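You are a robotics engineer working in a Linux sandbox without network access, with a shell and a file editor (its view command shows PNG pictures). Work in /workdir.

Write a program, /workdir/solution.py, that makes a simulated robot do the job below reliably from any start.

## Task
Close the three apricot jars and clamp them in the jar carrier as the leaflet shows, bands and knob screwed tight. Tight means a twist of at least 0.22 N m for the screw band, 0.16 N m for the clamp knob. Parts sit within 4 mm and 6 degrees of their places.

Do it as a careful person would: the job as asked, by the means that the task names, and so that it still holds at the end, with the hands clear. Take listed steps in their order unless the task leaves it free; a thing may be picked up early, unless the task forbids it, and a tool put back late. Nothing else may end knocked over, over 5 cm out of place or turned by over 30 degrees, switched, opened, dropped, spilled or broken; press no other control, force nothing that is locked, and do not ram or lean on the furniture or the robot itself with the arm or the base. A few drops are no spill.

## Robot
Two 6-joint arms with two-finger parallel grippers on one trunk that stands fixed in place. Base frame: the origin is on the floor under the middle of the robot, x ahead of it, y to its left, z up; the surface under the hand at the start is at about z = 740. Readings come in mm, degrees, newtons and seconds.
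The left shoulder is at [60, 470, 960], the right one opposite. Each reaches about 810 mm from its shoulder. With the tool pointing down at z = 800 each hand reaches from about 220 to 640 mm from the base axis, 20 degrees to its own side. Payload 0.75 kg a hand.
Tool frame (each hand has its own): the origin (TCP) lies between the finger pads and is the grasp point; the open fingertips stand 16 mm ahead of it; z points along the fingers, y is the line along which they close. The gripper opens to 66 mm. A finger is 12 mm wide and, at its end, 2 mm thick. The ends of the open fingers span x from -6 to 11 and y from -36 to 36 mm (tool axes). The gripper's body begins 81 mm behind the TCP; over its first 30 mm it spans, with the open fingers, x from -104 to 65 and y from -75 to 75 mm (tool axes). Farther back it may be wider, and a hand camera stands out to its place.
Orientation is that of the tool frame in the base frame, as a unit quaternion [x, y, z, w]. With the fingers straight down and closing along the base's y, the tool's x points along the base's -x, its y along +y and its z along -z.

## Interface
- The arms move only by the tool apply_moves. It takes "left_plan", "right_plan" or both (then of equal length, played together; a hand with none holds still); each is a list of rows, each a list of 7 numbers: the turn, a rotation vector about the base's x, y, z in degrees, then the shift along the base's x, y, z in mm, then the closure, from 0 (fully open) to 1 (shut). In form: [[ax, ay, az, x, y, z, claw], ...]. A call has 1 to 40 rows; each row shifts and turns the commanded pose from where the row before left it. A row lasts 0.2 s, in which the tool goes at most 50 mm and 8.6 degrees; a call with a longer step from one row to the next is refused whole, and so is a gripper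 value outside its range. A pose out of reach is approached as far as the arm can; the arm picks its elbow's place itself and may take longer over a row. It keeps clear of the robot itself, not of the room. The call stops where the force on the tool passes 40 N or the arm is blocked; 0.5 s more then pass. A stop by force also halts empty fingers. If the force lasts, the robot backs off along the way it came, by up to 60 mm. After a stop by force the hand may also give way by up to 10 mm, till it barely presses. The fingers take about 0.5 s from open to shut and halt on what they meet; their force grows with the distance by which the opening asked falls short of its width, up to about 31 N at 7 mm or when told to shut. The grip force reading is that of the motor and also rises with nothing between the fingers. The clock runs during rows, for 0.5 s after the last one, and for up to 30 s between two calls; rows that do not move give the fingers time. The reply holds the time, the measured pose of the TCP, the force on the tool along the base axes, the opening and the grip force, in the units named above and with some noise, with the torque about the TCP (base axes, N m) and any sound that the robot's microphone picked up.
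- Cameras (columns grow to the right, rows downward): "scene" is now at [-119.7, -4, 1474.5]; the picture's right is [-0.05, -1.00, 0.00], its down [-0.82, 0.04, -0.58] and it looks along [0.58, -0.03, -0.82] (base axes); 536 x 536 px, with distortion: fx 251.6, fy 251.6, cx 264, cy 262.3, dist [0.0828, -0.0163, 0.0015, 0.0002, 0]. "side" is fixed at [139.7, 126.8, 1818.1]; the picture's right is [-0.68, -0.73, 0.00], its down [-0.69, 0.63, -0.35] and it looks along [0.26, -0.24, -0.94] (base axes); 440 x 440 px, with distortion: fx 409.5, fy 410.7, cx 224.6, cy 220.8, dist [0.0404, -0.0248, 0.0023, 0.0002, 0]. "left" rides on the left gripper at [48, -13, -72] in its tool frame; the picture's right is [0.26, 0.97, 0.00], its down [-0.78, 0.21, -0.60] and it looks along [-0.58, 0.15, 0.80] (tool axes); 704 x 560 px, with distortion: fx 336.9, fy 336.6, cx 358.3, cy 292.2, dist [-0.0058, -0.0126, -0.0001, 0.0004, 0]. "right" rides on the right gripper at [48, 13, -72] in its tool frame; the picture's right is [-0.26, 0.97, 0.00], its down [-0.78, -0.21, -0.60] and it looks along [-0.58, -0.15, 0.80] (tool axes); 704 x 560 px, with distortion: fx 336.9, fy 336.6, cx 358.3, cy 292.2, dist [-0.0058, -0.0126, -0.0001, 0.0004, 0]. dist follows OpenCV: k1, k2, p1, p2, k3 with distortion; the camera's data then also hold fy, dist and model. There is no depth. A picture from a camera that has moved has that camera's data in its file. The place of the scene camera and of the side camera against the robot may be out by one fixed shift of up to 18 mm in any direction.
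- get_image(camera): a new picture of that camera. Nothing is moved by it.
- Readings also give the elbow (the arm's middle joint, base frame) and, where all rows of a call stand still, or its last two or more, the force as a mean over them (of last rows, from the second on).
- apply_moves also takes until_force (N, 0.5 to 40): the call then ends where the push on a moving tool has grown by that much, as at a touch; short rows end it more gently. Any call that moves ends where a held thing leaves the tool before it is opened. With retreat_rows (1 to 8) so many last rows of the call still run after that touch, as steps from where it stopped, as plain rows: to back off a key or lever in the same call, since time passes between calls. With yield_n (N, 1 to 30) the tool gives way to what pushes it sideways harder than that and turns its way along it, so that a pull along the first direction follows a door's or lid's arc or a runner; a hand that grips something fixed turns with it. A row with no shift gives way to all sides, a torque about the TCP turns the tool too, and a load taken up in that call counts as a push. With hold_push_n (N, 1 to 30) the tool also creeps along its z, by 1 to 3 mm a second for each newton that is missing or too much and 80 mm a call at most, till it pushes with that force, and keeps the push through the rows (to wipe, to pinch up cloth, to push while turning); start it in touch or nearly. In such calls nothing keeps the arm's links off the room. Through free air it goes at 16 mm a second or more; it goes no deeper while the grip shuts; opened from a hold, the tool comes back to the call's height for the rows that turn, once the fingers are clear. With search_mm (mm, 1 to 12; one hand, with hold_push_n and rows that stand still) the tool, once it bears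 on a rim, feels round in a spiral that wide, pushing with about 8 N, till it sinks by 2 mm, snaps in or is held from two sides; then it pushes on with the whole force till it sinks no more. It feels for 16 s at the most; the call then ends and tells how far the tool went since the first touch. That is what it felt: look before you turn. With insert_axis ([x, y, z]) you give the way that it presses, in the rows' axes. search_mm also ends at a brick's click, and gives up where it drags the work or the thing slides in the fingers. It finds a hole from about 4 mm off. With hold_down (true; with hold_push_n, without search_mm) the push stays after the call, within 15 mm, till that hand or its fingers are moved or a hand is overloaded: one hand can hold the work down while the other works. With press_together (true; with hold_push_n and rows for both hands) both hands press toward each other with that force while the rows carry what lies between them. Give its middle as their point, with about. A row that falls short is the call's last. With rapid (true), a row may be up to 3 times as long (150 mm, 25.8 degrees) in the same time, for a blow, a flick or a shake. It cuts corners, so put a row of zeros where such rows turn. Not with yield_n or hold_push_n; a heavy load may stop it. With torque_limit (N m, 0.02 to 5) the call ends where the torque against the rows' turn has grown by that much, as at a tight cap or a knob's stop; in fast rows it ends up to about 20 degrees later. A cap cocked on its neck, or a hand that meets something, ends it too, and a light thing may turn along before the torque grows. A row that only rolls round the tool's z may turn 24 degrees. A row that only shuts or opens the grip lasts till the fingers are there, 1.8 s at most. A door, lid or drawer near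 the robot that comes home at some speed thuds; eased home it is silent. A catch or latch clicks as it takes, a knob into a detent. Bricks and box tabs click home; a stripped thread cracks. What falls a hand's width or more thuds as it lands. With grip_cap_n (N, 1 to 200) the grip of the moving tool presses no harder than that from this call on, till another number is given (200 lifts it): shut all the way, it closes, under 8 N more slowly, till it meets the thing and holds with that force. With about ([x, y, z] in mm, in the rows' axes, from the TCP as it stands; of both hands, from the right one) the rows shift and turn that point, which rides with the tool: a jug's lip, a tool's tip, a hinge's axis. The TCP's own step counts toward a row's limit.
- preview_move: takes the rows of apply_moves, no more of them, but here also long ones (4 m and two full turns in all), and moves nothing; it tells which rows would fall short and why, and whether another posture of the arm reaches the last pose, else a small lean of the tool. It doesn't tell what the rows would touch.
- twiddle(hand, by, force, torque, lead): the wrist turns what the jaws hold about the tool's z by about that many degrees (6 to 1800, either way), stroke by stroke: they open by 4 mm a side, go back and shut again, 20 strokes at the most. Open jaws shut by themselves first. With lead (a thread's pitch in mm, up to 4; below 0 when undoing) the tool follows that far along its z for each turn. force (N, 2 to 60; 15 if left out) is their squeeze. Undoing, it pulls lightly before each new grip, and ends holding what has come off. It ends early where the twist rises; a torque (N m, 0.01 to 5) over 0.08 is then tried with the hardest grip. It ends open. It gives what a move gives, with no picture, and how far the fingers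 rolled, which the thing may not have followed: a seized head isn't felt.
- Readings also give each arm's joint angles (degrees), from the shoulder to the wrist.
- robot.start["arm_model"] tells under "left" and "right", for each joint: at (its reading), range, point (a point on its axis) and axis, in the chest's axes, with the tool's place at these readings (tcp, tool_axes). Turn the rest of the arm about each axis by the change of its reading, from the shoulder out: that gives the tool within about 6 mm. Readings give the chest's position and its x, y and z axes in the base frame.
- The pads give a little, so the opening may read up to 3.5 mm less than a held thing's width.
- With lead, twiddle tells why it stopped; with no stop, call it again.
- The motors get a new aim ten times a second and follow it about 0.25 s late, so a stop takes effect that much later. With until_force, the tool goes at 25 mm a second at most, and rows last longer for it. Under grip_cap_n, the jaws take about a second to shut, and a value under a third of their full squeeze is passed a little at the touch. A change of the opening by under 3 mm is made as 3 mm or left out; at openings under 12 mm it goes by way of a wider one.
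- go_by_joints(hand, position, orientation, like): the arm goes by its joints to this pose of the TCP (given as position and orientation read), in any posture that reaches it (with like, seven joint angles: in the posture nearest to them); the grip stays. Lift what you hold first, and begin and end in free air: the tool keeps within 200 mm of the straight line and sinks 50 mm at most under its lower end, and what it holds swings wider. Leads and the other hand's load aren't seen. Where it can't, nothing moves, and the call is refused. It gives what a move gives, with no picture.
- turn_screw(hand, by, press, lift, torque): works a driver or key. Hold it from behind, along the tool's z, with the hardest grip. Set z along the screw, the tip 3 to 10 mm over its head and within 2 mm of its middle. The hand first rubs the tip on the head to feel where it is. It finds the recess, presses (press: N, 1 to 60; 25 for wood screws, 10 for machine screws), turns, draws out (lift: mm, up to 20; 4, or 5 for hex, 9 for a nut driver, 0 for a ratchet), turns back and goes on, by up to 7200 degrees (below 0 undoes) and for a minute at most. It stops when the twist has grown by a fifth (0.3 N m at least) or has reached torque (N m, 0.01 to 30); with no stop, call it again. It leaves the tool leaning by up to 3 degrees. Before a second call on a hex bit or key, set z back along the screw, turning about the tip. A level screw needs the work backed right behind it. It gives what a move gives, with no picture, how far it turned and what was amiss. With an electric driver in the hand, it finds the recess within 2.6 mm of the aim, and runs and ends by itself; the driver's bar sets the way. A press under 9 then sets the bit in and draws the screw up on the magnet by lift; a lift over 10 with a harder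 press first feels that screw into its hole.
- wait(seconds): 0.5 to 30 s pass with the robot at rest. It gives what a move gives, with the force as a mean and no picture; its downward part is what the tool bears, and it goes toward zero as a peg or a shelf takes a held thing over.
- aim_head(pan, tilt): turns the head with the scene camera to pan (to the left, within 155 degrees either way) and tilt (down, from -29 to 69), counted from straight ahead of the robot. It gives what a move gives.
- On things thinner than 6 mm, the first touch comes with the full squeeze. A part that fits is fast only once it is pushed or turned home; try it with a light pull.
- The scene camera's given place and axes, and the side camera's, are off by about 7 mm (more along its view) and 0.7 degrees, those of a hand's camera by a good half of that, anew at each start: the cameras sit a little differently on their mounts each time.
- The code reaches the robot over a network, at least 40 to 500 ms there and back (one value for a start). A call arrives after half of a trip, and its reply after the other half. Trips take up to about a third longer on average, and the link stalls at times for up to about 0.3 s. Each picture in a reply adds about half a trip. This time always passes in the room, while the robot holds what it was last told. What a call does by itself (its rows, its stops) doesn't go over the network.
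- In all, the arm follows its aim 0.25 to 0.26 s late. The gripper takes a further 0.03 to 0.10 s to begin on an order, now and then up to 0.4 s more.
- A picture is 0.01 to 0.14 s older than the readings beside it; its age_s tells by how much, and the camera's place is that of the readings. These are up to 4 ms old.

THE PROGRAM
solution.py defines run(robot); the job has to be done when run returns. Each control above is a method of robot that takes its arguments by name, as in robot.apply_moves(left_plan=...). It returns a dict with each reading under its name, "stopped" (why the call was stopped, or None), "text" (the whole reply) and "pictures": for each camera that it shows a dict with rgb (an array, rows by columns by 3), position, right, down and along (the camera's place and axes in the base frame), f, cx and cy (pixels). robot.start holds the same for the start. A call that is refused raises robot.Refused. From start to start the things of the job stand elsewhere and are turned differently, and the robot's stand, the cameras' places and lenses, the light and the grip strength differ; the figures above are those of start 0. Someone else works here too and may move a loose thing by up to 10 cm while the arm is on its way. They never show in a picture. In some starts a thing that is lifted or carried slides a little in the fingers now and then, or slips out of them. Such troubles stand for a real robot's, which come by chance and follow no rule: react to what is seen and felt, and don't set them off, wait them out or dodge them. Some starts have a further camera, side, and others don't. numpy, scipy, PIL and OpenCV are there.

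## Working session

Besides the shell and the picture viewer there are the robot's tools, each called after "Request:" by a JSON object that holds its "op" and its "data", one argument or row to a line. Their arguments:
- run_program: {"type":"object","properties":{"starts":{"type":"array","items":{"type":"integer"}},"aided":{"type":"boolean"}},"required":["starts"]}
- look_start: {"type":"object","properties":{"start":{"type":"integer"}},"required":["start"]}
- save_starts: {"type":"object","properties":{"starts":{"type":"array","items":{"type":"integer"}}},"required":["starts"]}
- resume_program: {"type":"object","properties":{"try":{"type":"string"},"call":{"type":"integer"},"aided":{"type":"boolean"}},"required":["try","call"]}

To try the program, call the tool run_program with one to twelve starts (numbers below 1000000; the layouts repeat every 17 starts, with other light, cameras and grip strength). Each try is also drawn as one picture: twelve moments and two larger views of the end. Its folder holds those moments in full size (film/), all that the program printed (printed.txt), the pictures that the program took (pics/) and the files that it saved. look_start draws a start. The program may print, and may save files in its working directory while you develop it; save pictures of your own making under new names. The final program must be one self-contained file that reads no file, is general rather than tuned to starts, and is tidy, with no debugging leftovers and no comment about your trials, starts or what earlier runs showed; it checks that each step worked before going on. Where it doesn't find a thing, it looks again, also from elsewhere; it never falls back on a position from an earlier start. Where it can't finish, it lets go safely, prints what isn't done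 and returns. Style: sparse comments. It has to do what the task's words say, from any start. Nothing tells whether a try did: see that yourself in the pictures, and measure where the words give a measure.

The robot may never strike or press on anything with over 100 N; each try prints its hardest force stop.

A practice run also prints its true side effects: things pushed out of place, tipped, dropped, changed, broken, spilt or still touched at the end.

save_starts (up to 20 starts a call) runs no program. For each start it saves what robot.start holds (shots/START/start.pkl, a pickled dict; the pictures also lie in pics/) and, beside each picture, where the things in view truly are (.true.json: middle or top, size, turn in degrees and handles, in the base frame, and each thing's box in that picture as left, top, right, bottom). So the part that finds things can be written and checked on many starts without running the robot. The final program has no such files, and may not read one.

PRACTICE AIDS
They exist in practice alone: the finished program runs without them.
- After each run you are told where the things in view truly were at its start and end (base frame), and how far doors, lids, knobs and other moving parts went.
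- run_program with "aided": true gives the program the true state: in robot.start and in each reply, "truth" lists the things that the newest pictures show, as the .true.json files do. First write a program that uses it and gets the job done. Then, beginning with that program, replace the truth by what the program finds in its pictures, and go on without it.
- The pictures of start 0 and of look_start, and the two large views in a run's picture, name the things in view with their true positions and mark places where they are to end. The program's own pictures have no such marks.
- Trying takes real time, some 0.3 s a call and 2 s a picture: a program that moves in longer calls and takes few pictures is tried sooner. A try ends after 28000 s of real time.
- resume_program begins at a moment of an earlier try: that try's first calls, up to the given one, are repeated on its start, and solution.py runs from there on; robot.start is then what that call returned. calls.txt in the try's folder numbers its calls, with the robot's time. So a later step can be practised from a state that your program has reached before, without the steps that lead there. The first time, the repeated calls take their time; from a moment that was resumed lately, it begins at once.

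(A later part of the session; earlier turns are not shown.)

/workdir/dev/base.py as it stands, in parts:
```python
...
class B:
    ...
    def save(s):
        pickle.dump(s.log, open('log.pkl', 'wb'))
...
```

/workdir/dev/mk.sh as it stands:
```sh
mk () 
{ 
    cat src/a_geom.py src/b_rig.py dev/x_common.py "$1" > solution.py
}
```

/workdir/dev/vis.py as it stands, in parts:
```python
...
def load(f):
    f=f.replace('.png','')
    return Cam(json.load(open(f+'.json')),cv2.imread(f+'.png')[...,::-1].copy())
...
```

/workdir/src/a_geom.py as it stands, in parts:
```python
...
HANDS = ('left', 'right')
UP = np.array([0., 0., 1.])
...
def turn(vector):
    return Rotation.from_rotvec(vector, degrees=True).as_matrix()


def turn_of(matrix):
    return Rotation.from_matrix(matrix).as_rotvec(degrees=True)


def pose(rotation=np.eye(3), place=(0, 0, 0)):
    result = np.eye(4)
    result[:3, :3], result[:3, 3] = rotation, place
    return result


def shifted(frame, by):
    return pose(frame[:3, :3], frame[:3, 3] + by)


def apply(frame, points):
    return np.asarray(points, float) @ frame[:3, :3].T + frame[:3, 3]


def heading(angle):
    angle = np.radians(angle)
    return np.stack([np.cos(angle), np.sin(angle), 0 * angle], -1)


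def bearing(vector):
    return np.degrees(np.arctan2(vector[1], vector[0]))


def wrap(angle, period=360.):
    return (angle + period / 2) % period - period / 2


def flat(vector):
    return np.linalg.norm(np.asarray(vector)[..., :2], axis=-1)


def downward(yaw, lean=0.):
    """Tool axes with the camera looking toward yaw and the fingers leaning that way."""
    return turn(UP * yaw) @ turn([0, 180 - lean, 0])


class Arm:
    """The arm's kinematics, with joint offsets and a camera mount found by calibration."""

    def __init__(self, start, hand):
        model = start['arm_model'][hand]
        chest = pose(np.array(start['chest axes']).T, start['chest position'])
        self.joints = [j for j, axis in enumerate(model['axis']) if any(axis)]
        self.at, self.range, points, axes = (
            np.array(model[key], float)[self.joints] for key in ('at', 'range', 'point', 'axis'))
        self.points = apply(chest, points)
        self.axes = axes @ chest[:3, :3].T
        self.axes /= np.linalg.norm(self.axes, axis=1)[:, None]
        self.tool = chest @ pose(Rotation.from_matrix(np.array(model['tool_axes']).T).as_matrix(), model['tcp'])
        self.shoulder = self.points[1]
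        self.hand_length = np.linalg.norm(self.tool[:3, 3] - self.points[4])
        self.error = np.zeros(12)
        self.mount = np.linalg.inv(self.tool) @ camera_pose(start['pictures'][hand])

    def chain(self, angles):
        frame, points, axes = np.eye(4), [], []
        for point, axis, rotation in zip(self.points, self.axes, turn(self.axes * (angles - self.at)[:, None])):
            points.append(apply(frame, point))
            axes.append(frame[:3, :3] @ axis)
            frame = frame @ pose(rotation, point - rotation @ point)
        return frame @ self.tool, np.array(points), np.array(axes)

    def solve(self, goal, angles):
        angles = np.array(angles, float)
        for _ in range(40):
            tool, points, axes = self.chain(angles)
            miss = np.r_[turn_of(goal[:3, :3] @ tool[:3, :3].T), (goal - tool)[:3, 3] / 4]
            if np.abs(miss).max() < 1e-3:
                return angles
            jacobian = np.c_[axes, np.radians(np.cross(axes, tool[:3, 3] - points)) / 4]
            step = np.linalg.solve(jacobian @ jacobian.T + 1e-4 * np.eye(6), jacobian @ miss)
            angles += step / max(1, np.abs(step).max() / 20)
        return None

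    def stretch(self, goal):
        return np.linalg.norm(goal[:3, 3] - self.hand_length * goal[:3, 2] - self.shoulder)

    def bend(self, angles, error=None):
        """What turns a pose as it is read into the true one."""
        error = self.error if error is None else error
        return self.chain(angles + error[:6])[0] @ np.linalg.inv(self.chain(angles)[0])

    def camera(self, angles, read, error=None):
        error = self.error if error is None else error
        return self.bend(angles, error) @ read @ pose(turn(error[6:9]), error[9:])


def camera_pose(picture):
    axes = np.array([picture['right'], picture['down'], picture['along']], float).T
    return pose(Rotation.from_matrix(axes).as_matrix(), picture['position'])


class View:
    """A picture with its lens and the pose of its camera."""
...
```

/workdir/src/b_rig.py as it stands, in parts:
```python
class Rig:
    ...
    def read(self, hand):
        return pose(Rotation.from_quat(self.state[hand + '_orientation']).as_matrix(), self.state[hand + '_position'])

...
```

```bash
cd /workdir; cat > dev/coll.py <<'E'
exec(open('src/a_geom.py').read())
np.set_printoptions(precision=1, suppress=True, linewidth=220)
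def box(x,y,z,s=4):
    g=[np.linspace(a,b,max(2,int(abs(b-a)/s)+1)) for a,b in (x,y,z)]
    P=np.stack(np.meshgrid(*g,indexing='ij'),-1); m=np.ones(P.shape[:3],bool); m[1:-1,1:-1,1:-1]=False
    return P[m]
def gripper(w,side=1):
    P=[]
    Z=[-75,-55,-45,-20,0,16]
    for z in np.arange(-75,17,3.5):
        f=lambda v: np.interp(z,Z,v)
        b=box((f([-24,-25,-31,-19,-10,-6]),f([19,22,29,18,12,11])),(w+f([6,3,2,1,0,0]),w+f([27,27,27,19,10,3])),(z,z+.01),3)
        P+=[b,b*[1,-1,1]]
    P+=[box((-24,19),(-75,75),(-100,-75)),box((-38,30),(-20,20),(-110,-85)),box((-38,15),(-37,37),(-165,-100)),box((20,64),(13*side-10,13*side+10),(-93,-71)),
        box((-117,-62),(-21,21),(-141,-97)),box((-62,-38),(-15,15),(-135,-110)),box((-30,30),(-30,30),(-225,-165))]
    return np.vstack(P)
def cyl(P,c,r,z0,z1):
    a=flat(P-np.r_[c,0])-r; b=np.maximum(z0-P[:,2],P[:,2]-z1)
    return (np.hypot(np.maximum(a,0),np.maximum(b,0))+np.minimum(np.maximum(a,b),0)).min()
# jar at origin, post at (+52,0)
def world(P):
    return dict(table=P[:,2].min()-740,plate=cyl(P,(52,0),88,740,748),well=cyl(P,(0,0),33,740,764),post=cyl(P,(52,0),5,740,872),
      nb=min(cyl(P,(78,s*45),28,748,855) for s in (1,-1)),band=cyl(P,(0,0),27,829,854))
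if __name__=='__main__':
    G=gripper(28,-1); Go=gripper(33,-1); top=gripper(31)
    yaws=np.arange(0,360,15); print(' '*60,yaws)
    for roll in (0,180):
        for lean in (55,65,75,85):
            for dev in (0,45):
              for zh in (800,815):
                T=pose(downward(dev,lean)@turn([0,0,roll]),[0,0,zh]); T=shifted(T,-6*T[:3,2])
                H=np.vstack([apply(T,G),apply(T,Go)]); t=cKDTree(H); w=world(H)
                if min(w.values())<2: continue
                c=[t.query(apply(pose(downward(y),[0,0,853]),top),distance_upper_bound=40)[0].min() for y in yaws]
                print(roll,lean,dev,zh,' '.join('%s %.0f'%(k[:2],v) for k,v in w.items()).ljust(46),np.minimum(c,40).round().astype(int))
    print([ (y,round(world(apply(pose(downward(y),[0,0,853]),top))['post'])) for y in yaws[:13]])
E
python3 dev/coll.py
```

```text
                                                             [  0  15  30  45  60  75  90 105 120 135 150 165 180 195 210 225 240 255 270 285 300 315 330 345]
0 55 0 800 ta 45 pl 37 we 21 po 44 nb 39 ba 4             [1 0 0 1 1 0 0 0 0 1 0 0 1 0 0 1 0 0 0 0 1 1 0 0]
0 55 45 800 ta 45 pl 37 we 21 po 20 nb 20 ba 4             [1 0 0 1 0 0 1 1 0 0 0 0 1 0 0 1 0 0 1 0 0 0 0 1]
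0 65 0 800 ta 35 pl 38 we 22 po 44 nb 39 ba 6             [1 1 1 1 0 0 0 1 1 1 0 0 0 0 0 1 1 1 0 0 0 1 3 1]
0 65 45 800 ta 35 pl 38 we 22 po 20 nb 22 ba 6             [1 3 1 1 1 1 1 0 0 0 1 1 1 0 0 0 0 0 1 1 1 0 0 0]
0 75 0 800 ta 18 pl 39 we 23 po 44 nb 39 ba 9             [6 3 3 9 0 0 1 0 1 8 7 1 1 1 7 8 1 0 1 0 0 9 8 9]
0 75 0 815 ta 33 pl 54 we 38 po 44 nb 39 ba 2             [3 1 1 1 1 2 2 2 1 0 1 1 0 1 1 0 1 2 2 2 1 1 1 1]
0 75 45 800 ta 18 pl 38 we 23 po 21 nb 23 ba 9             [9 8 9 6 3 3 9 0 0 1 0 1 8 7 1 1 1 7 8 1 0 1 0 0]
0 75 45 815 ta 33 pl 48 we 38 po 21 nb 23 ba 2             [1 1 1 3 1 1 1 1 2 2 2 1 0 1 1 0 1 1 0 1 2 2 2 1]
0 85 0 800 ta 3 pl 33 we 21 po 45 nb 40 ba 13             [20 16 14 15 14 15 18 14 14 15 15 19 22 19 15 15 14 14 18 15 14 15 14 16]
0 85 0 815 ta 18 pl 47 we 35 po 45 nb 40 ba 3             [ 7  3  3  3  6 12 17  9  3  3  3  6  7  6  3  3  3  9 17 12  6  3  3  3]
0 85 45 800 ta 3 pl 28 we 21 po 21 nb 24 ba 13             [15 14 16 20 16 14 15 14 15 18 14 14 15 15 19 22 19 15 15 14 14 18 15 14]
0 85 45 815 ta 18 pl 33 we 35 po 21 nb 24 ba 3             [ 3  3  3  7  3  3  3  6 12 17  9  3  3  3  6  7  6  3  3  3  9 17 12  6]
180 55 0 800 ta 23 pl 41 we 25 po 42 nb 36 ba 4             [4 1 0 0 0 0 0 0 0 1 1 2 8 2 0 0 0 0 1 0 0 1 1 1]
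180 55 45 800 ta 23 pl 41 we 25 po 17 nb 20 ba 4             [1 1 1 4 1 0 0 0 0 0 0 0 1 1 2 8 2 0 0 0 0 1 0 0]
[(np.int64(0), 40), (np.int64(15), 30), (np.int64(30), 20), (np.int64(45), 12), (np.int64(60), 3), (np.int64(75), -3), (np.int64(90), -1), (np.int64(105), -3), (np.int64(120), 3), (np.int64(135), 13), (np.int64(150), 21), (np.int64(165), 31), (np.int64(180), 40)]
```

```bash
cd /workdir; cat > dev/t8.py <<'E'
import numpy as np
np.set_printoptions(precision=2, suppress=True, linewidth=200)
for f in ('2left','2right','5left','5right'):
    D=np.load(f'tmp/D{f}.npy'); q=np.radians(D[:,24:30]); print(f)
    el=306*np.sin(q[:,1]+.196); fo=300*np.sin(q[:,1]+q[:,2]); ha=200*np.sin(q[:,1]+q[:,2]+q[:,4])
    for j,X in ((1,np.c_[(el+.6*fo+.15*ha)/400]),(2,np.c_[(fo+.3*ha)/300]),(0,np.c_[(el+fo)/500])):
        for s in (1,-1):
            m=s*D[:,6+j]>.15; A=np.c_[np.ones(m.sum()),X[m]]; c=np.linalg.lstsq(A,D[m,j],rcond=None)[0]
            print('  J',j+1,s,m.sum(),c,'res %.3f'%(A@c-D[m,j]).std(), 'mad %.3f'%np.median(abs(A@c-D[m,j])),X[m].min().round(2),X[m].max().round(2))
D=np.load('tmp/D5right.npy'); print(np.c_[D[:33,:12]])
E
python3 dev/t8.py
```

```text
2left
  J 2 1 18 [ 0.69 -1.45] res 0.449 mad 0.132 0.31 1.04
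  J 2 -1 20 [-0.33 -1.74] res 0.108 mad 0.052 0.31 1.03
  J 3 1 25 [ 0.51 -0.53] res 0.193 mad 0.156 0.88 1.0
  J 3 -1 22 [-0.58 -0.31] res 0.187 mad 0.086 0.88 1.01
  J 1 1 31 [ 0.32 -0.21] res 0.127 mad 0.086 0.42 1.07
  J 1 -1 20 [-0.29  0.16] res 0.123 mad 0.088 0.43 1.07
2right
  J 2 1 22 [ 0.12 -0.4 ] res 0.125 mad 0.090 0.27 1.03
  J 2 -1 15 [-0.17 -1.95] res 0.093 mad 0.063 0.27 1.0
  J 3 1 27 [-1.04  0.94] res 0.164 mad 0.122 0.88 1.02
  J 3 -1 30 [-0.47 -0.41] res 0.204 mad 0.144 0.87 1.03
  J 1 1 19 [0.04 0.04] res 0.138 mad 0.079 0.38 1.04
  J 1 -1 27 [-0.19  0.09] res 0.135 mad 0.068 0.37 1.07
5left
  J 2 1 18 [-0.02 -0.23] res 0.136 mad 0.070 0.31 1.04
  J 2 -1 20 [-0.24 -1.78] res 0.095 mad 0.068 0.31 1.03
  J 3 1 26 [ 0.14 -0.29] res 0.165 mad 0.091 0.88 1.0
  J 3 -1 24 [-0.22 -0.71] res 0.185 mad 0.169 0.88 1.01
  J 1 1 31 [ 0.12 -0.  ] res 0.160 mad 0.096 0.42 1.07
  J 1 -1 24 [-0.09  0.06] res 0.086 mad 0.056 0.43 1.07
5right
  J 2 1 24 [ 0.1  -0.58] res 0.200 mad 0.124 0.27 1.03
  J 2 -1 18 [-0.04 -2.07] res 0.076 mad 0.069 0.27 1.02
  J 3 1 25 [ 0.79 -0.94] res 0.163 mad 0.110 0.88 1.02
  J 3 -1 26 [-0.21 -0.61] res 0.229 mad 0.104 0.87 1.04
  J 1 1 21 [0.11 0.02] res 0.107 mad 0.074 0.38 1.04
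  J 1 -1 28 [ 0.21 -0.36] res 0.101 mad 0.071 0.37 1.07
[[  0.17  -1.    -0.31  -0.36  -0.19   0.21   0.51   0.2   -0.24  -2.48  -1.03   1.87]
 [ -0.22  -1.71  -0.29   0.37  -0.1   -0.25  -0.11  -0.55   2.28   0.84  -2.32  -1.8 ]
 [  0.01  -1.74  -0.24   0.21   0.1   -0.02   0.83  -0.21   1.33  -3.15  -0.37   3.25]
 [ -0.11  -1.76  -0.08  -0.21   0.09  -0.02  -0.28  -0.74   0.61   1.77  -0.09  -2.41]
 [ -0.06  -1.69  -0.09  -0.37  -0.05   0.58  -1.13  -0.18   0.33   4.68   0.64  -5.78]
 [  0.02  -1.64  -1.03  -0.39   0.28   0.39  -0.24  -0.06  -0.12   0.38   1.65  -0.96]
 [ -0.15  -1.15  -0.79   0.27  -0.12  -0.26  -0.72  -0.05  -1.52   2.96   3.59  -1.84]
 [ -0.22  -1.77   0.05   0.55  -0.28  -0.95  -1.3   -0.07   0.37   1.37  -1.21  -2.73]
 [ -0.03  -1.61  -0.24   0.35   0.    -0.1   -0.02  -0.17   0.29  -0.53  -0.32   9.9 ]
 [ -0.03  -1.61  -0.16  -0.14  -0.14   0.18  -0.02  -0.    -0.09   0.55   0.16  -1.35]
 [ -0.21  -1.54  -0.28  -0.01   0.    -0.38   0.02  -0.05   0.11   0.55  -0.1  -10.13]
 [ -0.19  -0.26  -0.91   0.33  -0.12  -0.16  -0.87   0.62  -0.01   0.23  -0.47   0.36]
 [  0.07  -0.38  -0.57  -0.03  -0.12  -0.12  -0.66   0.03  -0.05   1.33  -0.04  -2.53]
 [ -0.26  -0.29  -0.79   0.2   -0.08   0.01  -0.21   0.91  -2.25   1.3    1.67   0.14]
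 [ -0.22  -0.28  -1.03   0.22   0.25  -0.26  -0.23   0.58  -2.     0.2    1.83  -0.21]
 [ -0.17  -0.28  -0.89   0.26   0.07  -0.41  -0.27   1.    -1.57   0.12   0.12  -0.29]
 [  0.12  -0.53  -0.85  -0.08   0.25   0.2   -0.01   0.    -1.16  -0.06   1.31   0.07]
 [ -0.15  -0.51  -0.71   0.07  -0.02  -0.18  -0.41   0.72  -0.8   -0.04   0.77  -0.27]
 [ -0.3   -1.2    0.06   0.44  -0.06  -0.75  -0.8   -0.02   0.06   1.13  -0.07  -0.96]
 [ -0.19  -1.21  -0.34   0.06   0.2    0.35  -0.01  -0.04   0.47   0.16  -0.35   9.04]
 [ -0.19  -1.25  -0.28   0.19   0.1   -0.43  -0.02   0.04  -0.07  -0.11   0.1   -0.24]
 [ -0.18  -1.19  -0.28   0.25  -0.04  -0.26  -0.11  -0.02  -0.05   0.18   0.24 -10.33]
 [ -0.03  -0.48  -0.     0.09  -0.18  -0.27  -1.19   0.1    0.01   1.96  -0.9   -0.95]
 [ -0.07  -0.27  -1.16   0.15   0.23   0.12  -0.31   1.78  -2.94   0.6    3.77  -0.21]
 [ -0.09  -0.33  -0.91   0.32   0.33   0.25  -0.71   1.26  -2.07   0.54   1.08  -0.04]
 [ -0.18  -1.32  -0.06   0.17  -0.19  -0.33  -0.32  -0.03   2.34   1.32  -2.43  -0.2 ]
 [ -0.12  -2.04  -0.12   0.4    0.03   0.02  -1.38  -0.4    2.21   1.59  -2.27   0.02]
 [  0.03  -1.98  -0.2    0.02   0.1    0.39   1.03  -2.35   3.28  -0.04  -0.75   0.23]
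 [  0.2   -2.18   0.05   0.26  -0.01   0.03  -0.    -0.38   0.18   0.36  -0.01   0.98]
 [ -0.24  -2.1    0.06   0.43  -0.19  -0.    -0.11  -2.52   3.28   0.61  -3.4    1.07]
 [  0.01  -2.01  -0.02  -0.01  -0.16   0.07  -0.09  -0.13   0.11   0.04  -0.09  10.18]
 [ -0.05  -1.95  -0.27   0.12   0.21   0.05   0.04  -0.06   0.25  -0.1   -0.37  -1.01]
 [ -0.09  -1.85  -0.4    0.07   0.13  -0.22  -0.09  -0.06   0.07   0.41   0.17  -9.95]]
```

```bash
cd /workdir; mkdir -p old; cp -r src old/src1; cp dev/x_common.py old/; python3 - <<'E'
s=open('src/a_geom.py').read()
a=s.index('class Arm:'); b=s.index('def camera_pose')
new='''class Arm:
    """An arm's kinematics, with joint angles counted about +z and +y, and its calibrated errors."""

    def __init__(self, start, side):
        model = start['arm_model'][side]
        self.joints = [j for j, axis in enumerate(model['axis']) if any(axis)]
        at, limits, points, axes = (np.array(model[key], float)[self.joints] for key in ('at', 'range', 'point', 'axis'))
        self.signs = np.where([1, 0, 0, 1, 0, 1], np.sign(axes[0, 2]), 1)
        self.low, self.high = limits.T + [[7], [-7]]
        self.shoulder = points[1] + start['chest position']
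        upper = points[2] - points[1]
        self.kink = bearing([upper[2], upper @ heading(at[0] * self.signs[0])]) - at[1]
        self.upper, self.fore, self.hand = np.linalg.norm([upper, points[4] - points[2], model['tcp'] - points[4]], axis=1)
        read = pose(Rotation.from_quat(start[side + '_orientation']).as_matrix(), start[side + '_position'])
        self.mount = np.linalg.inv(read) @ camera_pose(start['pictures'][side])
        self.error = np.zeros(12)

    def tool(self, angles):
        swing, lift, bend = angles[:3]
        forearm = Rotation.from_euler('ZY', [swing, lift + bend], degrees=True)
        axes = (forearm * Rotation.from_euler('ZYZ', angles[3:], degrees=True)).as_matrix()
        slope = np.radians(lift + self.kink)
        elbow = self.shoulder + self.upper * (np.sin(slope) * heading(swing) + np.cos(slope) * UP)
        return pose(axes, elbow + self.fore * forearm.apply(UP) + self.hand * axes[:, 2])

    def stretch(self, goal):
        return np.linalg.norm(goal[:3, 3] - self.hand * goal[:3, 2] - self.shoulder)

    def solve(self, goal, like=np.zeros(6)):
        wrist, span = goal[:3, 3] - self.hand * goal[:3, 2] - self.shoulder, self.stretch(goal)
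        swing, slope = bearing(wrist), bearing([wrist[2], flat(wrist)])
        above, below = (np.degrees(np.arccos(np.clip((near ** 2 + span ** 2 - far ** 2) / (2 * near * span), -1, 1)))
                        for near, far in ((self.upper, self.fore), (self.fore, self.upper)))
        local = Rotation.from_euler('ZY', [swing, slope + below], degrees=True).as_matrix().T @ goal[:3, :3]
        twist = like[3] + wrap(bearing(local[:, 2]) - like[3], 180)
        local = turn(-UP * twist) @ local
        return np.array([swing, slope - above - self.kink, above + below + self.kink, twist,
                         bearing([local[2, 2], local[0, 2]]), bearing([local[1, 1], local[1, 0]])])

    def reaches(self, goal, like=np.zeros(6), limit=590):
        angles = self.solve(goal, like)
        return self.stretch(goal) < limit and np.all((self.low < angles) & (angles < self.high))

    def camera(self, angles, read, error=None):
        """The true pose of the hand's camera, from the pose that is read."""
        error = self.error if error is None else error
        bend = self.tool(angles + error[:6]) @ np.linalg.inv(self.tool(angles))
        return bend @ read @ pose(turn(error[6:9]), error[9:])


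'''
open('src/a_geom.py','w').write(s[:a]+new+s[b:])
E
cat > src/b_rig.py <<'E'


class Trouble(Exception):
    """A step did not work."""


class Link:
    """The robot and its newest readings."""

    def __init__(self, robot):
        self.robot, self.state = robot, robot.start

    def call(self, name, **arguments):
        self.state = getattr(self.robot, name)(**arguments)
        return self.state

    def look(self, camera):
        return View(self.robot.get_image(camera=camera)['pictures'][camera])


class Hand:
    """An arm that is moved and read in true coordinates.

    Its soft joints come to rest short of their command, by an amount that depends on the way
    they last turned. The command is tracked here and leads each joint by that amount.
    """

    def __init__(self, link, side):
        self.link, self.side = link, side
        self.arm = Arm(link.state, side)
        self.claw = 0.
        self.command = self.angles
        self.way = np.ones(6, int)
        self.learnt = np.zeros((2, 6))

    def reading(self, name):
        return np.array(self.link.state[f'{self.side}_{name}'])

    @property
    def angles(self):
        read = pose(Rotation.from_quat(self.reading('orientation')).as_matrix(), self.reading('position'))
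        return self.arm.solve(read, self.reading('joint angles')[self.arm.joints] * self.arm.signs)

    @property
    def tool(self):
        return self.arm.tool(self.angles + self.arm.error[:6])

    @property
    def width(self):
        return float(self.reading('gripper_width'))

    def look(self):
        view, arm = self.link.look(self.side), self.arm
        view.side, view.angles = self.side, self.reading('joint angles')[arm.joints] * arm.signs
        view.pose = arm.camera(view.angles, view.read)
        view.tool = view.pose @ np.linalg.inv(arm.mount @ pose(turn(arm.error[6:9]), arm.error[9:]))
        return view

    def lag(self, angles):
        lever = np.sin(np.radians([angles[1] + self.arm.kink, angles[1] + angles[2]])) @ [.76, .52]
        usual = np.array([[-.1, -.2 - 1.85 * lever, -.88, -.13, -.17, -.15], [.1, -.3 * lever, -.1, .13, .17, .15]])
        return (usual + self.learnt)[self.way, range(6)]

    def send(self, commands, rest=1, **options):
        rows, last = [], self.arm.tool(self.command)
        for command in commands:
            aim = self.arm.tool(command)
            step = np.r_[turn_of(aim[:3, :3] @ last[:3, :3].T), (aim - last)[:3, 3]]
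            count = int(max(np.linalg.norm(step[:3]) / 8.4, np.linalg.norm(step[3:]) / 48)) + 1
            rows += [[*map(float, step / count), self.claw]] * count
            last, self.command = aim, command
        rows += [[0.] * 6 + [self.claw]] * rest
        for first in range(0, len(rows), 40):
            stopped = self.link.call('apply_moves', **{self.side + '_plan': rows[first:first + 40]}, **options)['stopped']
            if stopped:
                self.command = self.angles + self.lag(self.angles)
                raise Trouble(f'the {self.side} arm was stopped: {stopped}')

    def path(self, start, goal, speed):
        """True joint angles along an arc about the shoulder, with a gentle start and end."""
        arm = self.arm
        end = arm.solve(goal, start)
        ends = np.array([arm.tool(start)[:3, 3], goal[:3, 3]]) - arm.shoulder
        polar = np.c_[bearing(ends.T), flat(ends), ends[:, 2]]
        count = int(max(np.linalg.norm(ends[1] - ends[0]) / speed, np.abs(end - start).max() / 6)) + 1
        for part in np.arange(1, count + 1) / count:
            part = (part + part * part * (3 - 2 * part)) / 2
            like, (azimuth, radius, height) = start + part * (end - start), polar[0] + part * (polar[1] - polar[0])
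            between = pose(arm.tool(like)[:3, :3], arm.shoulder + radius * heading(azimuth) + height * UP)
            yield arm.solve(between, like) if arm.stretch(between) < 597 else like

    def move(self, *goals, speed=35., free=True):
        offsets, commands = self.arm.error[:6], []
        last = self.angles + offsets
        for goal in goals:
            if not self.arm.reaches(goal, last, 599):
                raise Trouble(f'the {self.side} arm does not reach {goal[:3, 3].round()}')
            for angles in self.path(last, goal, speed):
                moved = np.abs(angles - last) > [.015, .015, .03, .08, .08, .08]
                self.way = np.where(moved, angles > last, self.way)
                commands.append(angles - offsets + self.lag(angles))
                last = angles
        self.send(commands)
        if free:
            miss = last - offsets - self.angles
            self.learnt[self.way, range(6)] += .7 * np.clip(miss, -1, 1)

    def miss(self, goal):
        tool = self.tool
        return goal[:3, 3] - tool[:3, 3], np.linalg.norm(turn_of(goal[:3, :3] @ tool[:3, :3].T))

    def settle(self, goal, side=.4, height=1., angle=.5):
        for _ in range(8):
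            shift, tilt = self.miss(goal)
            if flat(shift) < side and abs(shift[2]) < height and tilt < angle:
                return
            self.move(goal, speed=12.)

    def jump(self, goal, like=np.zeros(6)):
        """Goes by the joints, which also tells what the command is."""
        angles = self.arm.solve(goal, like) - self.arm.error[:6]
        self.learnt[:] = 0
        command = angles + self.lag(angles)
        aim = self.arm.tool(command)
        self.link.call('go_by_joints', hand=self.side, position=aim[:3, 3].tolist(),
                       orientation=Rotation.from_matrix(aim[:3, :3]).as_quat().tolist(),
                       like=np.insert(command * self.arm.signs, 2, 0).tolist())
        self.command = command

    def roll(self, angle, step=8.):
        count = int(abs(angle) / step) + 1
        self.way[5] = angle > 0
        self.send([self.command + np.eye(6)[5] * angle * (k + 1) / count for k in range(count)])

    def grip(self, opening=0., force=200.):
        self.claw = float(np.clip(1 - opening / 66, 0, 1))
        self.send([], rest=4, grip_cap_n=force)
        return self.width
E
cat > dev/x_common.py <<'E'

import pickle
np.set_printoptions(precision=2, suppress=True, linewidth=200)
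OUT = open('out.txt', 'w')
def pr(*a): print(*a, file=OUT, flush=True)
def things(link, name): return [t for t in link.state['truth'] if name in t['name']]
def near(link, name, p):
    t = things(link, name)
    return min(t, key=lambda t: flat(np.array(t['centre'][:2]) - np.array(p[:2]))) if t else None
def tr(link, name, p):
    t = near(link, name, p); return '%s %d,%d y%d t%d z%d-%d' % (name[:4], *t['centre'][:2], t['yaw'], t['tilt'], *t['foot_top_z']) if t else '-'
def st(h, *a):
    T = h.tool
    pr('%.0f' % h.link.state['time_s'], h.side[0], np.round(T[:3, 3], 1), np.degrees(T[:2, 2]).round(1), 'y%.0f' % bearing(-T[:3, 0]), 'Fz', h.reading('contact_force')[2], 'Mz', h.reading('moment')[2], 'w', h.width, *a)
PARK = {'left': pose(downward(0), [300, 420, 1000]), 'right': pose(downward(0), [300, -420, 1000])}
ERR2 = [[1.2032213205469882, -0.35291534459403423, 0.036373068601964396, -3.586345693462221, -0.20652849949798452, -0.8284979075465004, -0.3990908584073367, 0.40445391608508213, -0.0942945523236166, 2.9821715784298117, 0.050201002301966446, -2.9820901952500836], [-0.8863993545916458, 0.08215621634287035, -0.21617690538978024, 1.7320071296356998, 0.76934397767613, 0.5146593836385585, -0.2110863342276494, 0.16785559754078058, 0.20647076100845596, -3.7045715948939333, 0.8762897785258799, 1.892131687913655]]
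def setup(robot, start=2):
    link = Link(robot)
    if len(robot.start.get('pictures', {})) < 3: link.state = pickle.load(open('/workdir/shots/%d/start.pkl' % start, 'rb'))
    H = [Hand(link, s) for s in HANDS]; link.state = robot.start
    for h, e in zip(H, ERR2): h.arm.error = np.array(e)
    return link, H
E
cat > dev/x4.py <<'E'
def run(robot):
    link, (L, R) = setup(robot); rng = np.random.default_rng(0)
    for h in (L, R): h.jump(PARK[h.side])
    for h in (L, R):
        for p in ([360, 0, 920], [400, 300 * np.sign(h.arm.shoulder[1]), 920]):
            p = np.array(p, float); g = pose(downward(bearing(p - h.arm.shoulder) + 40), p)
            h.move(g); E = [h.miss(g)[0]]
            for k in range(3): h.move(g); E.append(h.miss(g)[0])
            for k in range(6): g = shifted(g, -UP * 5); h.move(g, speed=5); E.append(h.miss(g)[0])
            for k in range(8): g = shifted(g, rng.normal(size=3) * [2, 2, 1]); h.move(g); E.append(h.miss(g)[0])
            h.roll(80); t = h.miss(g)[0]; h.roll(-80); E += [t, h.miss(g)[0]]
            g = shifted(g, UP * 50); h.move(g); E.append(h.miss(g)[0])
            pr(np.array(E).T.round(1)); pr(h.learnt.ravel(), h.miss(g)[1])
        h.move(PARK[h.side])
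    C = np.array(things(link, 'carrier')[0]['centre']); h = R
    g = pose(downward(bearing(C - h.arm.shoulder)), [*C[:2], 858])
    h.move(shifted(g, UP * 60)); h.grip(30); h.settle(shifted(g, UP * 30)); h.look(); h.move(g, speed=8); h.settle(g); st(h, tr(link, 'carrier', C))
    h.grip(); st(h, tr(link, 'carrier', C))
    for z in (5, 10, 20, 40): h.move(shifted(g, UP * z), speed=8); st(h, tr(link, 'carrier', C))
    g = pose(downward(bearing(C - h.arm.shoulder) - 50), [260, -110, 858])
    h.move(shifted(g, UP * 40), speed=15); st(h, tr(link, 'carrier', C)); h.look()
    for z in (20, 10, 5, 0, -3): h.move(shifted(g, UP * z), speed=8, free=z > 5); st(h, tr(link, 'carrier', C))
    h.grip(30); h.move(shifted(g, UP * 80)); st(h, tr(link, 'carrier', C))
    h.move(pose(downward(180 - 10), [280, -110, 1000])); h.look()
E
. dev/mk.sh; mk dev/x4.py; python3 - <<'E'
import pickle
exec(open('/workdir/src/a_geom.py').read()); exec(open('/workdir/src/b_rig.py').read())
class R: start=pickle.load(open('/workdir/shots/2/start.pkl','rb'))
l=Link(R)
for s in HANDS:
    h=Hand(l,s); print(h.angles,h.reading('joint angles'),h.tool[:3,3],h.reading('position'),h.arm.kink,h.arm.upper,h.arm.fore,h.arm.hand)
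    q=np.array([20,10,80,-70,-50,100.]); print(h.arm.solve(h.arm.tool(q),q+10))
E
```

```text
[-6.18547503e+01  2.52336894e+01  5.56922351e+01  3.18278086e-02
  1.00098501e+02 -6.15056761e+01] [6.180e+01 2.530e+01 0.000e+00 5.570e+01 1.000e-01 1.001e+02 6.150e+01] [ 283.9   51.6 1053.6] [ 283.9   51.6 1053.6] 11.226239731929834 305.8458925668285 300.0270654457694 199.73309690684718
[ 20.  10.  80. -70. -50. 100.]
[27.1585228  10.92255093 82.79442632 -0.09493262 87.1038865  27.04940696] [27.2 10.9  0.  82.8 -0.1 87.2 27. ] [ 426.6 -282.4 1024.1] [ 426.6 -282.4 1024.1] 11.225778604918286 305.8215492734284 300.0536785310255 199.72415978043318
[ 20.  10.  80. -70. -50. 100.]
```

Request:
{"op": "run_program", "data": {
  "starts": [2],
  "aided": true
}}

```text
start 2: the program ran to its end; ended at 182 s after 121 calls; force stops 0; side effects: none; picture: runs/014_start2/film.png
truly, at the start (base frame, mm): jar carrier middle [322.0, -8.0, 806.0], turned -107.0 degrees; apricot jar middle [558.0, 253.0, 785.0], turned -51.0 degrees; sealing lid middle [456.0, -439.0, 746.0], turned 53.0 degrees; apricot jar middle [416.0, 312.0, 785.0], turned -140.0 degrees; sealing lid middle [655.0, -175.0, 746.0], turned -157.0 degrees; apricot jar middle [520.0, 368.0, 785.0], turned -161.0 degrees; sealing lid middle [302.0, -317.0, 746.0], turned -44.0 degrees; clamp star middle [592.0, 21.0, 748.0], turned 115.0 degrees; screw band middle [539.0, -178.0, 750.0], turned 121.0 degrees; screw band middle [724.0, -322.0, 750.0], turned 127.0 degrees; screw band middle [457.0, -276.0, 750.0], turned -89.0 degrees; clamp knob middle [661.0, -418.0, 754.0], turned -81.0 degrees
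truly, at the end (base frame, mm): jar carrier middle [260.0, -109.0, 806.0], turned -157.0 degrees; apricot jar middle [558.0, 253.0, 785.0], turned -51.0 degrees; sealing lid middle [456.0, -439.0, 746.0], turned 53.0 degrees; apricot jar middle [416.0, 312.0, 785.0], turned -140.0 degrees; sealing lid middle [655.0, -175.0, 746.0], turned -157.0 degrees; apricot jar middle [520.0, 368.0, 785.0], turned -161.0 degrees; sealing lid middle [302.0, -317.0, 746.0], turned -44.0 degrees; clamp star middle [592.0, 21.0, 748.0], turned 115.0 degrees; screw band middle [539.0, -178.0, 750.0], turned 121.0 degrees; screw band middle [724.0, -322.0, 750.0], turned 127.0 degrees; screw band middle [457.0, -276.0, 750.0], turned -89.0 degrees; clamp knob middle [661.0, -418.0, 754.0], turned -81.0 degrees
```

```bash
cd /workdir; cat runs/014_start2/out.txt
```

```text
[[ 2.   0.8  0.5 -0.  -1.  -0.4  0.2  0.4 -0.1 -0.8 -1.2 -1.1 -1.2  0.6  0.1  0.2  1.4  2.9 -1.2 -1.8  0.8]
 [ 0.   0.8  0.5  0.3 -0.7 -1.2  0.1 -0.5  0.   0.4  0.5 -0.2 -0.7  0.3 -0.5  1.7  1.2 -0.1 -1.8 -1.7 -1.3]
 [ 0.7 -0.1 -0.3 -1.2  1.4  0.2 -1.4  1.4  0.2 -2.5  0.7  1.3  1.4 -1.8 -0.6 -0.8 -0.1  1.6  0.9  2.6 -0.3]]
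[ 0.05  0.45 -0.45 -0.02  0.08 -0.07  0.27 -0.1  -0.17 -0.09  0.17  0.03] 0.1685859906717423
[[-0.9 -0.6  1.5 -0.  -0.7  0.7  0.6 -0.5 -0.5 -0.2 -2.  -0.8 -0.2 -1.5  0.3 -1.4 -0.2  0.6  1.8  2.2 -0.1]
 [-0.5 -0.4  0.3 -0.6 -0.3  0.7  0.4 -0.4 -0.4 -0.5  0.9 -1.7  0.2  1.   0.7  1.1 -0.3  0.2 -0.9 -1.3 -0.4]
 [ 0.7  0.8  0.7 -0.4 -2.2  0.3  0.4  0.  -0.5 -0.3 -1.7  0.9  0.5 -2.  -0.1  0.4 -0.2  1.4  0.7  0.5  0.4]]
[-0.12  0.01 -0.02  0.12  0.25 -0.14  0.13 -0.05  0.1  -0.17 -0.01  0.28] 0.173556089901032
[[ 2.6 -0.1  1.1  0.7 -0.8 -0.4 -0.4 -0.4 -0.7  0.1 -0.2  1.5  0.3 -0.9 -0.6 -1.3 -0.4  1.   1.5  1.3 -0.3]
 [-0.4 -0.8  1.2  0.8  0.1  0.3  0.6  0.2 -0.7 -0.   0.1 -2.2  0.8  0.7  0.3  0.7 -0.4 -1.8 -1.1 -0.5 -0.2]
 [-0.8  0.3  0.2 -1.1  3.4  2.  -3.7 -1.5 -3.3 -1.2 -1.6 -0.2  4.6  1.8 -0.  -0.5 -0.2  0.8  0.6 -0.1  1. ]]
[-0.07 -0.02 -0.1   0.23 -0.18  0.04 -0.08 -0.02  0.23 -0.01  0.08  0.07] 0.20759030561736835
[[ 0.2 -2.2  1.9 -0.4  1.1  1.5 -2.4 -0.6 -0.3  0.   0.3  0.6  1.3 -0.6  0.4 -0.9  0.5 -1.8 -1.7 -1.7  1.9]
 [ 0.9 -0.2  1.6  0.  -0.1 -0.1 -0.1 -0.6 -0.5 -0.3 -0.5  0.9  0.5  0.7 -1.  -1.2  1.4 -1.4 -1.3 -0.7  0.3]
 [-0.9 -1.6  1.3 -0.4  2.2  0.5 -2.  -1.5  0.5  0.2  0.9  1.  -0.1  1.1  1.1 -2.6  1.1 -2.9 -3.4 -3.6  1.2]]
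[ 0.04  0.29 -0.07  0.06  0.11  0.14 -0.04 -0.02 -0.12 -0.13  0.12 -0.06] 0.12513870110385622
156 r [320.   -2.8 858.1] [0.1 0.2] y61 Fz 0.9 Mz 0.0 w 30.0 carr 320,-3 y-107 t0 z740-872
158 r [321.1  -3.5 858. ] [0.1 0.2] y61 Fz -0.3 Mz 0.02 w 7.7 carr 320,-3 y-107 t0 z740-872
159 r [319.4  -3.8 858.5] [-0.1 -0.4] y61 Fz -9.9 Mz -0.02 w 7.7 carr 318,-3 y-107 t0 z740-873
160 r [319.1  -4.6 861.8] [-0.3 -0.7] y61 Fz -11.9 Mz 0.03 w 7.7 carr 318,-5 y-107 t1 z743-877
162 r [319.6  -3.9 875. ] [-0.1 -0.5] y61 Fz -12.3 Mz -0.01 w 7.7 carr 319,-3 y-107 t0 z756-889
163 r [319.8  -3.8 898. ] [ 0.1 -0.2] y61 Fz -12.4 Mz -0.01 w 7.7 carr 319,-3 y-107 t0 z780-912
166 r [ 261.2 -112.1  898.9] [-0.3  0.2] y11 Fz -6.8 Mz 0.04 w 7.7 carr 261,-112 y-158 t1 z780-913
168 r [ 259.8 -111.4  875.8] [-0.6 -0.2] y10 Fz -1.0 Mz 0.0 w 7.7 carr 260,-111 y-158 t0 z757-889
169 r [ 258.6 -110.1  867.3] [-0.1 -0.2] y11 Fz -0.5 Mz -0.05 w 7.7 carr 259,-110 y-158 t1 z748-882
170 r [ 258.9 -109.5  862.7] [-0.1 -0.3] y11 Fz -1.1 Mz -0.05 w 7.7 carr 259,-109 y-158 t1 z743-877
171 r [ 259.5 -108.8  858.7] [ 0.1 -0. ] y11 Fz 1.5 Mz -0.07 w 7.7 carr 259,-109 y-157 t0 z740-872
172 r [ 260.2 -108.6  858.2] [0.2 0.1] y11 Fz 10.6 Mz 0.03 w 7.7 carr 260,-109 y-157 t0 z740-872
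175 r [ 260.4 -106.   944.1] [0.5 1.1] y11 Fz -5.4 Mz 0.0 w 29.5 carr 260,-109 y-157 t0 z740-872
```

```bash
cd /workdir; cat > dev/x4.py <<'E'
def run(robot):
    link, (L, R) = setup(robot); rng = np.random.default_rng(0)
    for h in (L, R): h.jump(PARK[h.side])
    h = R; p = np.array([360, -20, 920.]); g = pose(downward(bearing(p - h.arm.shoulder)), p)
    h.move(g); LOG = []
    for j, d, n in ((0, .04, 14), (1, .1, 22), (2, .08, 22), (4, .08, 14)):
        for s in (1, -1):
            for k in range(n):
                h.send([h.command + np.eye(6)[j] * d * s])
                LOG.append((j, h.command, h.angles, h.reading('joint angles')[h.arm.joints], h.reading('position'), h.reading('contact_force')))
    pickle.dump(LOG, open('log.pkl', 'wb'))
    for j in (0, 1, 2, 4):
        D = [l for l in LOG if l[0] == j]; q = D[0][2]
        J = np.array([(h.arm.tool(q + np.eye(6)[i] * .01) - h.arm.tool(q))[:3, 3] / .01 for i in range(6)])
        P = np.array([l[4] for l in D]) - D[0][4]; m = P @ J[j] / (J[j] @ J[j])
        pr('J', j + 1, 'cmd-read', (D[0][1] - D[0][3])[j].round(2), '\n', (np.diff(m) * 100).round().astype(int), '\n off', (np.linalg.norm(P - m[:, None] * J[j], axis=1) * 10).round().astype(int))
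E
. dev/mk.sh; mk dev/x4.py
```

```text
(no output)
```

Request:
{"op": "run_program", "data": {
  "starts": [2],
  "aided": true
}}

```text
start 2: the program ran to its end; ended at 169 s after 147 calls; force stops 0; side effects: none; picture: runs/015_start2/film.png
truly, at the start (base frame, mm): jar carrier middle [322.0, -8.0, 806.0], turned -107.0 degrees; apricot jar middle [558.0, 253.0, 785.0], turned -51.0 degrees; sealing lid middle [456.0, -439.0, 746.0], turned 53.0 degrees; apricot jar middle [416.0, 312.0, 785.0], turned -140.0 degrees; sealing lid middle [655.0, -175.0, 746.0], turned -157.0 degrees; apricot jar middle [520.0, 368.0, 785.0], turned -161.0 degrees; sealing lid middle [302.0, -317.0, 746.0], turned -44.0 degrees; clamp star middle [592.0, 21.0, 748.0], turned 115.0 degrees; screw band middle [539.0, -178.0, 750.0], turned 121.0 degrees; screw band middle [724.0, -322.0, 750.0], turned 127.0 degrees; screw band middle [457.0, -276.0, 750.0], turned -89.0 degrees; clamp knob middle [661.0, -418.0, 754.0], turned -81.0 degrees
truly, at the end (base frame, mm): jar carrier middle [322.0, -8.0, 806.0], turned -107.0 degrees; apricot jar middle [558.0, 253.0, 785.0], turned -51.0 degrees; sealing lid middle [456.0, -439.0, 746.0], turned 53.0 degrees; apricot jar middle [416.0, 312.0, 785.0], turned -140.0 degrees; sealing lid middle [655.0, -175.0, 746.0], turned -157.0 degrees; apricot jar middle [520.0, 368.0, 785.0], turned -161.0 degrees; sealing lid middle [302.0, -317.0, 746.0], turned -44.0 degrees; clamp star middle [592.0, 21.0, 748.0], turned 115.0 degrees; screw band middle [539.0, -178.0, 750.0], turned 121.0 degrees; screw band middle [724.0, -322.0, 750.0], turned 127.0 degrees; screw band middle [457.0, -276.0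, 750.0], turned -89.0 degrees; clamp knob middle [661.0, -418.0, 754.0], turned -81.0 degrees
```

```bash
cd /workdir; cat runs/015_start2/out.txt
```

```text
J 1 cmd-read -0.06 
 [-1 -1  1  0 -1 12  1  1  1  1  6  1  0  1  0  1  3 -1  0  0  0 -4 -2 -1  0 -5 -8] 
 off [ 0  1  3  3  5  7  6  8  8  9  9  7  8  8  7  8  8  8  8  9 10 10 11 13 13 14 16 17]
J 2 cmd-read -0.71 
 [  1   2   2  12   4   3  26   2  25   0   2  29   1   2  10  45   1   1   2  13   2   3   4  -1   0   0 -14   5   1  -3   1 -23  19  -1  -2  -4  -3  -2  -3  -2 -19  -2  -6] 
 off [ 0  0  2  8  9 13 11 12 12 11 11 10 14 15 16 17 13 13 13 15 17 16 17 15 16 15 16 19 21 17 16 15 16 18 18 18 15 16 19 19 19 21 20 17]
J 3 cmd-read -0.4 
 [ -3   7  -1  31  -2 -31  -3   0  28   0   1   0   0  32   3  -3  22  -1   1   3  19  -1  -2 -11  -9  -3 -18  -3  -4  -4 -37 -12  -6 -22  -1  -8 -30  -3  -1 -10 -16  -2  -2] 
 off [ 0  3  1  3  1  4 25 26 27 20 22 21 23 24 27 30 31 31 32 31 32 34 35 36 40 45 45 43 44 44 44 52 47 49 52 53 53 55 54 53 53 54 53 53]
J 5 cmd-read -0.21 
 [ -2   0  -2   2  19  -2   0   2   0   4  10   0   2   0   0   2   0  -4 -13   9   0   0  -2  -2  -6  -2  -2] 
 off [ 0  1  1  1  1 27 27 27 26 25 24 23 23 23 23 23 23 23 39 10  2  2  3  4  5  6  9 10]
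```

```bash
cd /workdir; python3 - <<'E'
s=open('src/a_geom.py').read()
s=s.replace('''    def stretch(self, goal):''','''    def jacobian(self, angles):
        """The tool's shift and turn for a degree of each joint."""
        tool = self.tool(angles)
        return np.array([difference(self.tool(angles + nudge), tool) for nudge in .01 * np.eye(6)]).T / .01

    def stretch(self, goal):''')
s=s.replace('''def apply(frame''','''def difference(frame, other):
    return np.r_[(frame - other)[:3, 3], turn_of(frame[:3, :3] @ other[:3, :3].T)]


def apply(frame''')
open('src/a_geom.py','w').write(s)
s=open('src/b_rig.py').read()
s=s.replace('''        return self.arm.solve(read, self.reading('joint angles')[self.arm.joints] * self.arm.signs)
''','''        angles = self.reading('joint angles')[self.arm.joints] * self.arm.signs
        weighted = np.r_[self.arm.jacobian(angles), np.eye(6)]
        return angles + np.linalg.lstsq(weighted, np.r_[difference(read, self.arm.tool(angles)), np.zeros(6)], rcond=None)[0]
''')
open('src/b_rig.py','w').write(s)
E
cat > dev/x4.py <<'E'
def run(robot):
    link, (L, R) = setup(robot); rng = np.random.default_rng(0)
    for h in (L, R): h.jump(PARK[h.side])
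    h = R; p = np.array([360, -20, 930.]); g = pose(downward(bearing(p - h.arm.shoulder)), p)
    h.move(g); q0 = h.angles; LOG = []
    for k in range(160):
        q = h.angles; size = rng.choice([.1, .2, .3, .45, .7, 1.2], 6) * [.6, 1, 1, 1, 1, 1]; s = np.where(rng.normal(size=6) * .8 > q - q0, 1, -1)
        on = rng.random(6) < .7
        h.way = np.zeros(6, int); lo = h.lag(q); h.way = np.ones(6, int); hi = h.lag(q); h.learnt[:] = 0
        c = np.where(on, q + s * size + np.where(s > 0, hi, lo), q + (lo + hi) / 2)
        h.send([c], rest=int(rng.integers(0, 3)))
        LOG.append(np.r_[q, c, h.angles, s * size * on, lo, hi])
    np.save('log.npy', np.array(LOG))
E
. dev/mk.sh; mk dev/x4.py
cat > dev/t8.py <<'E'
import numpy as np,sys
np.set_printoptions(precision=2, suppress=True, linewidth=200)
D=np.load(sys.argv[1]).reshape(-1,6,6)
for j in range(6):
    q,c,q1,d,lo,hi=D[:,:,j].T; print('J',j+1,'lo %.2f hi %.2f'%(lo.mean(),hi.mean()))
    print('   ',' '.join('%+.2f:%+.2f/%.2f'%(v,(q1-q-d)[d==v].mean(),(q1-q-d)[d==v].std()) for v in np.unique(d)))
E
```

```text
(no output)
```

Request:
{"op": "run_program", "data": {
  "starts": [2],
  "aided": true
}}

```text
start 2: the program ran to its end; ended at 189 s after 163 calls; force stops 0; side effects: none; picture: runs/016_start2/film.png
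truly, at the start (base frame, mm): jar carrier middle [322.0, -8.0, 806.0], turned -107.0 degrees; apricot jar middle [558.0, 253.0, 785.0], turned -51.0 degrees; sealing lid middle [456.0, -439.0, 746.0], turned 53.0 degrees; apricot jar middle [416.0, 312.0, 785.0], turned -140.0 degrees; sealing lid middle [655.0, -175.0, 746.0], turned -157.0 degrees; apricot jar middle [520.0, 368.0, 785.0], turned -161.0 degrees; sealing lid middle [302.0, -317.0, 746.0], turned -44.0 degrees; clamp star middle [592.0, 21.0, 748.0], turned 115.0 degrees; screw band middle [539.0, -178.0, 750.0], turned 121.0 degrees; screw band middle [724.0, -322.0, 750.0], turned 127.0 degrees; screw band middle [457.0, -276.0, 750.0], turned -89.0 degrees; clamp knob middle [661.0, -418.0, 754.0], turned -81.0 degrees
truly, at the end (base frame, mm): jar carrier middle [322.0, -8.0, 806.0], turned -107.0 degrees; apricot jar middle [558.0, 253.0, 785.0], turned -51.0 degrees; sealing lid middle [456.0, -439.0, 746.0], turned 53.0 degrees; apricot jar middle [416.0, 312.0, 785.0], turned -140.0 degrees; sealing lid middle [655.0, -175.0, 746.0], turned -157.0 degrees; apricot jar middle [520.0, 368.0, 785.0], turned -161.0 degrees; sealing lid middle [302.0, -317.0, 746.0], turned -44.0 degrees; clamp star middle [592.0, 21.0, 748.0], turned 115.0 degrees; screw band middle [539.0, -178.0, 750.0], turned 121.0 degrees; screw band middle [724.0, -322.0, 750.0], turned 127.0 degrees; screw band middle [457.0, -276.0, 750.0], turned -89.0 degrees; clamp knob middle [661.0, -418.0, 754.0], turned -81.0 degrees
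```

```bash
cd /workdir; python3 dev/t8.py runs/016_start2/log.npy
```

```text
J 1 lo -0.10 hi 0.10
    -0.72:-0.06/0.06 -0.42:-0.01/0.08 -0.27:+0.02/0.07 -0.18:+0.02/0.07 -0.12:-0.02/0.06 -0.06:-0.02/0.08 +0.00:+0.00/0.03 +0.06:-0.02/0.05 +0.12:-0.05/0.08 +0.18:-0.06/0.10 +0.27:-0.11/0.08 +0.42:-0.04/0.09 +0.72:-0.01/0.08
J 2 lo -2.26 hi -0.33
    -1.20:-0.13/0.23 -0.70:-0.05/0.17 -0.45:-0.05/0.26 -0.30:+0.14/0.15 -0.20:-0.18/0.10 -0.10:-0.18/0.15 +0.00:-0.01/0.03 +0.10:-0.00/0.13 +0.20:-0.10/0.11 +0.30:-0.00/0.21 +0.45:-0.04/0.18 +0.70:-0.02/0.23 +1.20:+0.09/0.28
J 3 lo -0.88 hi -0.10
    -1.20:+0.04/0.33 -0.70:+0.17/0.27 -0.45:+0.08/0.27 -0.30:-0.01/0.32 -0.20:+0.07/0.17 -0.10:-0.06/0.20 -0.00:+0.06/0.20 +0.10:+0.34/0.25 +0.20:+0.17/0.36 +0.30:+0.09/0.17 +0.45:+0.23/0.27 +0.70:-0.15/0.28 +1.20:+0.01/0.46
J 4 lo -0.13 hi 0.13
    -1.20:-0.01/0.12 -0.70:+0.12/0.12 -0.45:+0.02/0.07 -0.30:+0.03/0.08 -0.20:+0.01/0.12 -0.10:-0.01/0.09 -0.00:-0.02/0.07 +0.10:+0.03/0.09 +0.20:-0.02/0.11 +0.30:-0.10/0.12 +0.45:-0.03/0.15 +0.70:-0.11/0.14 +1.20:-0.06/0.08
J 5 lo -0.17 hi 0.17
    -1.20:+0.13/0.16 -0.70:+0.08/0.21 -0.45:-0.16/0.21 -0.30:-0.08/0.26 -0.20:-0.17/0.19 -0.10:-0.28/0.20 +0.00:-0.10/0.17 +0.10:-0.00/0.14 +0.20:+0.22/0.26 +0.30:-0.09/0.16 +0.45:-0.05/0.22 +0.70:-0.02/0.16 +1.20:-0.09/0.22
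J 6 lo -0.15 hi 0.15
    -1.20:-0.01/0.17 -0.70:+0.13/0.18 -0.45:+0.10/0.20 -0.30:+0.02/0.18 -0.20:-0.07/0.14 -0.10:-0.07/0.12 -0.00:-0.01/0.10 +0.10:-0.04/0.10 +0.20:-0.01/0.13 +0.30:-0.04/0.16 +0.45:-0.14/0.15 +0.70:-0.10/0.17 +1.20:-0.05/0.18
```

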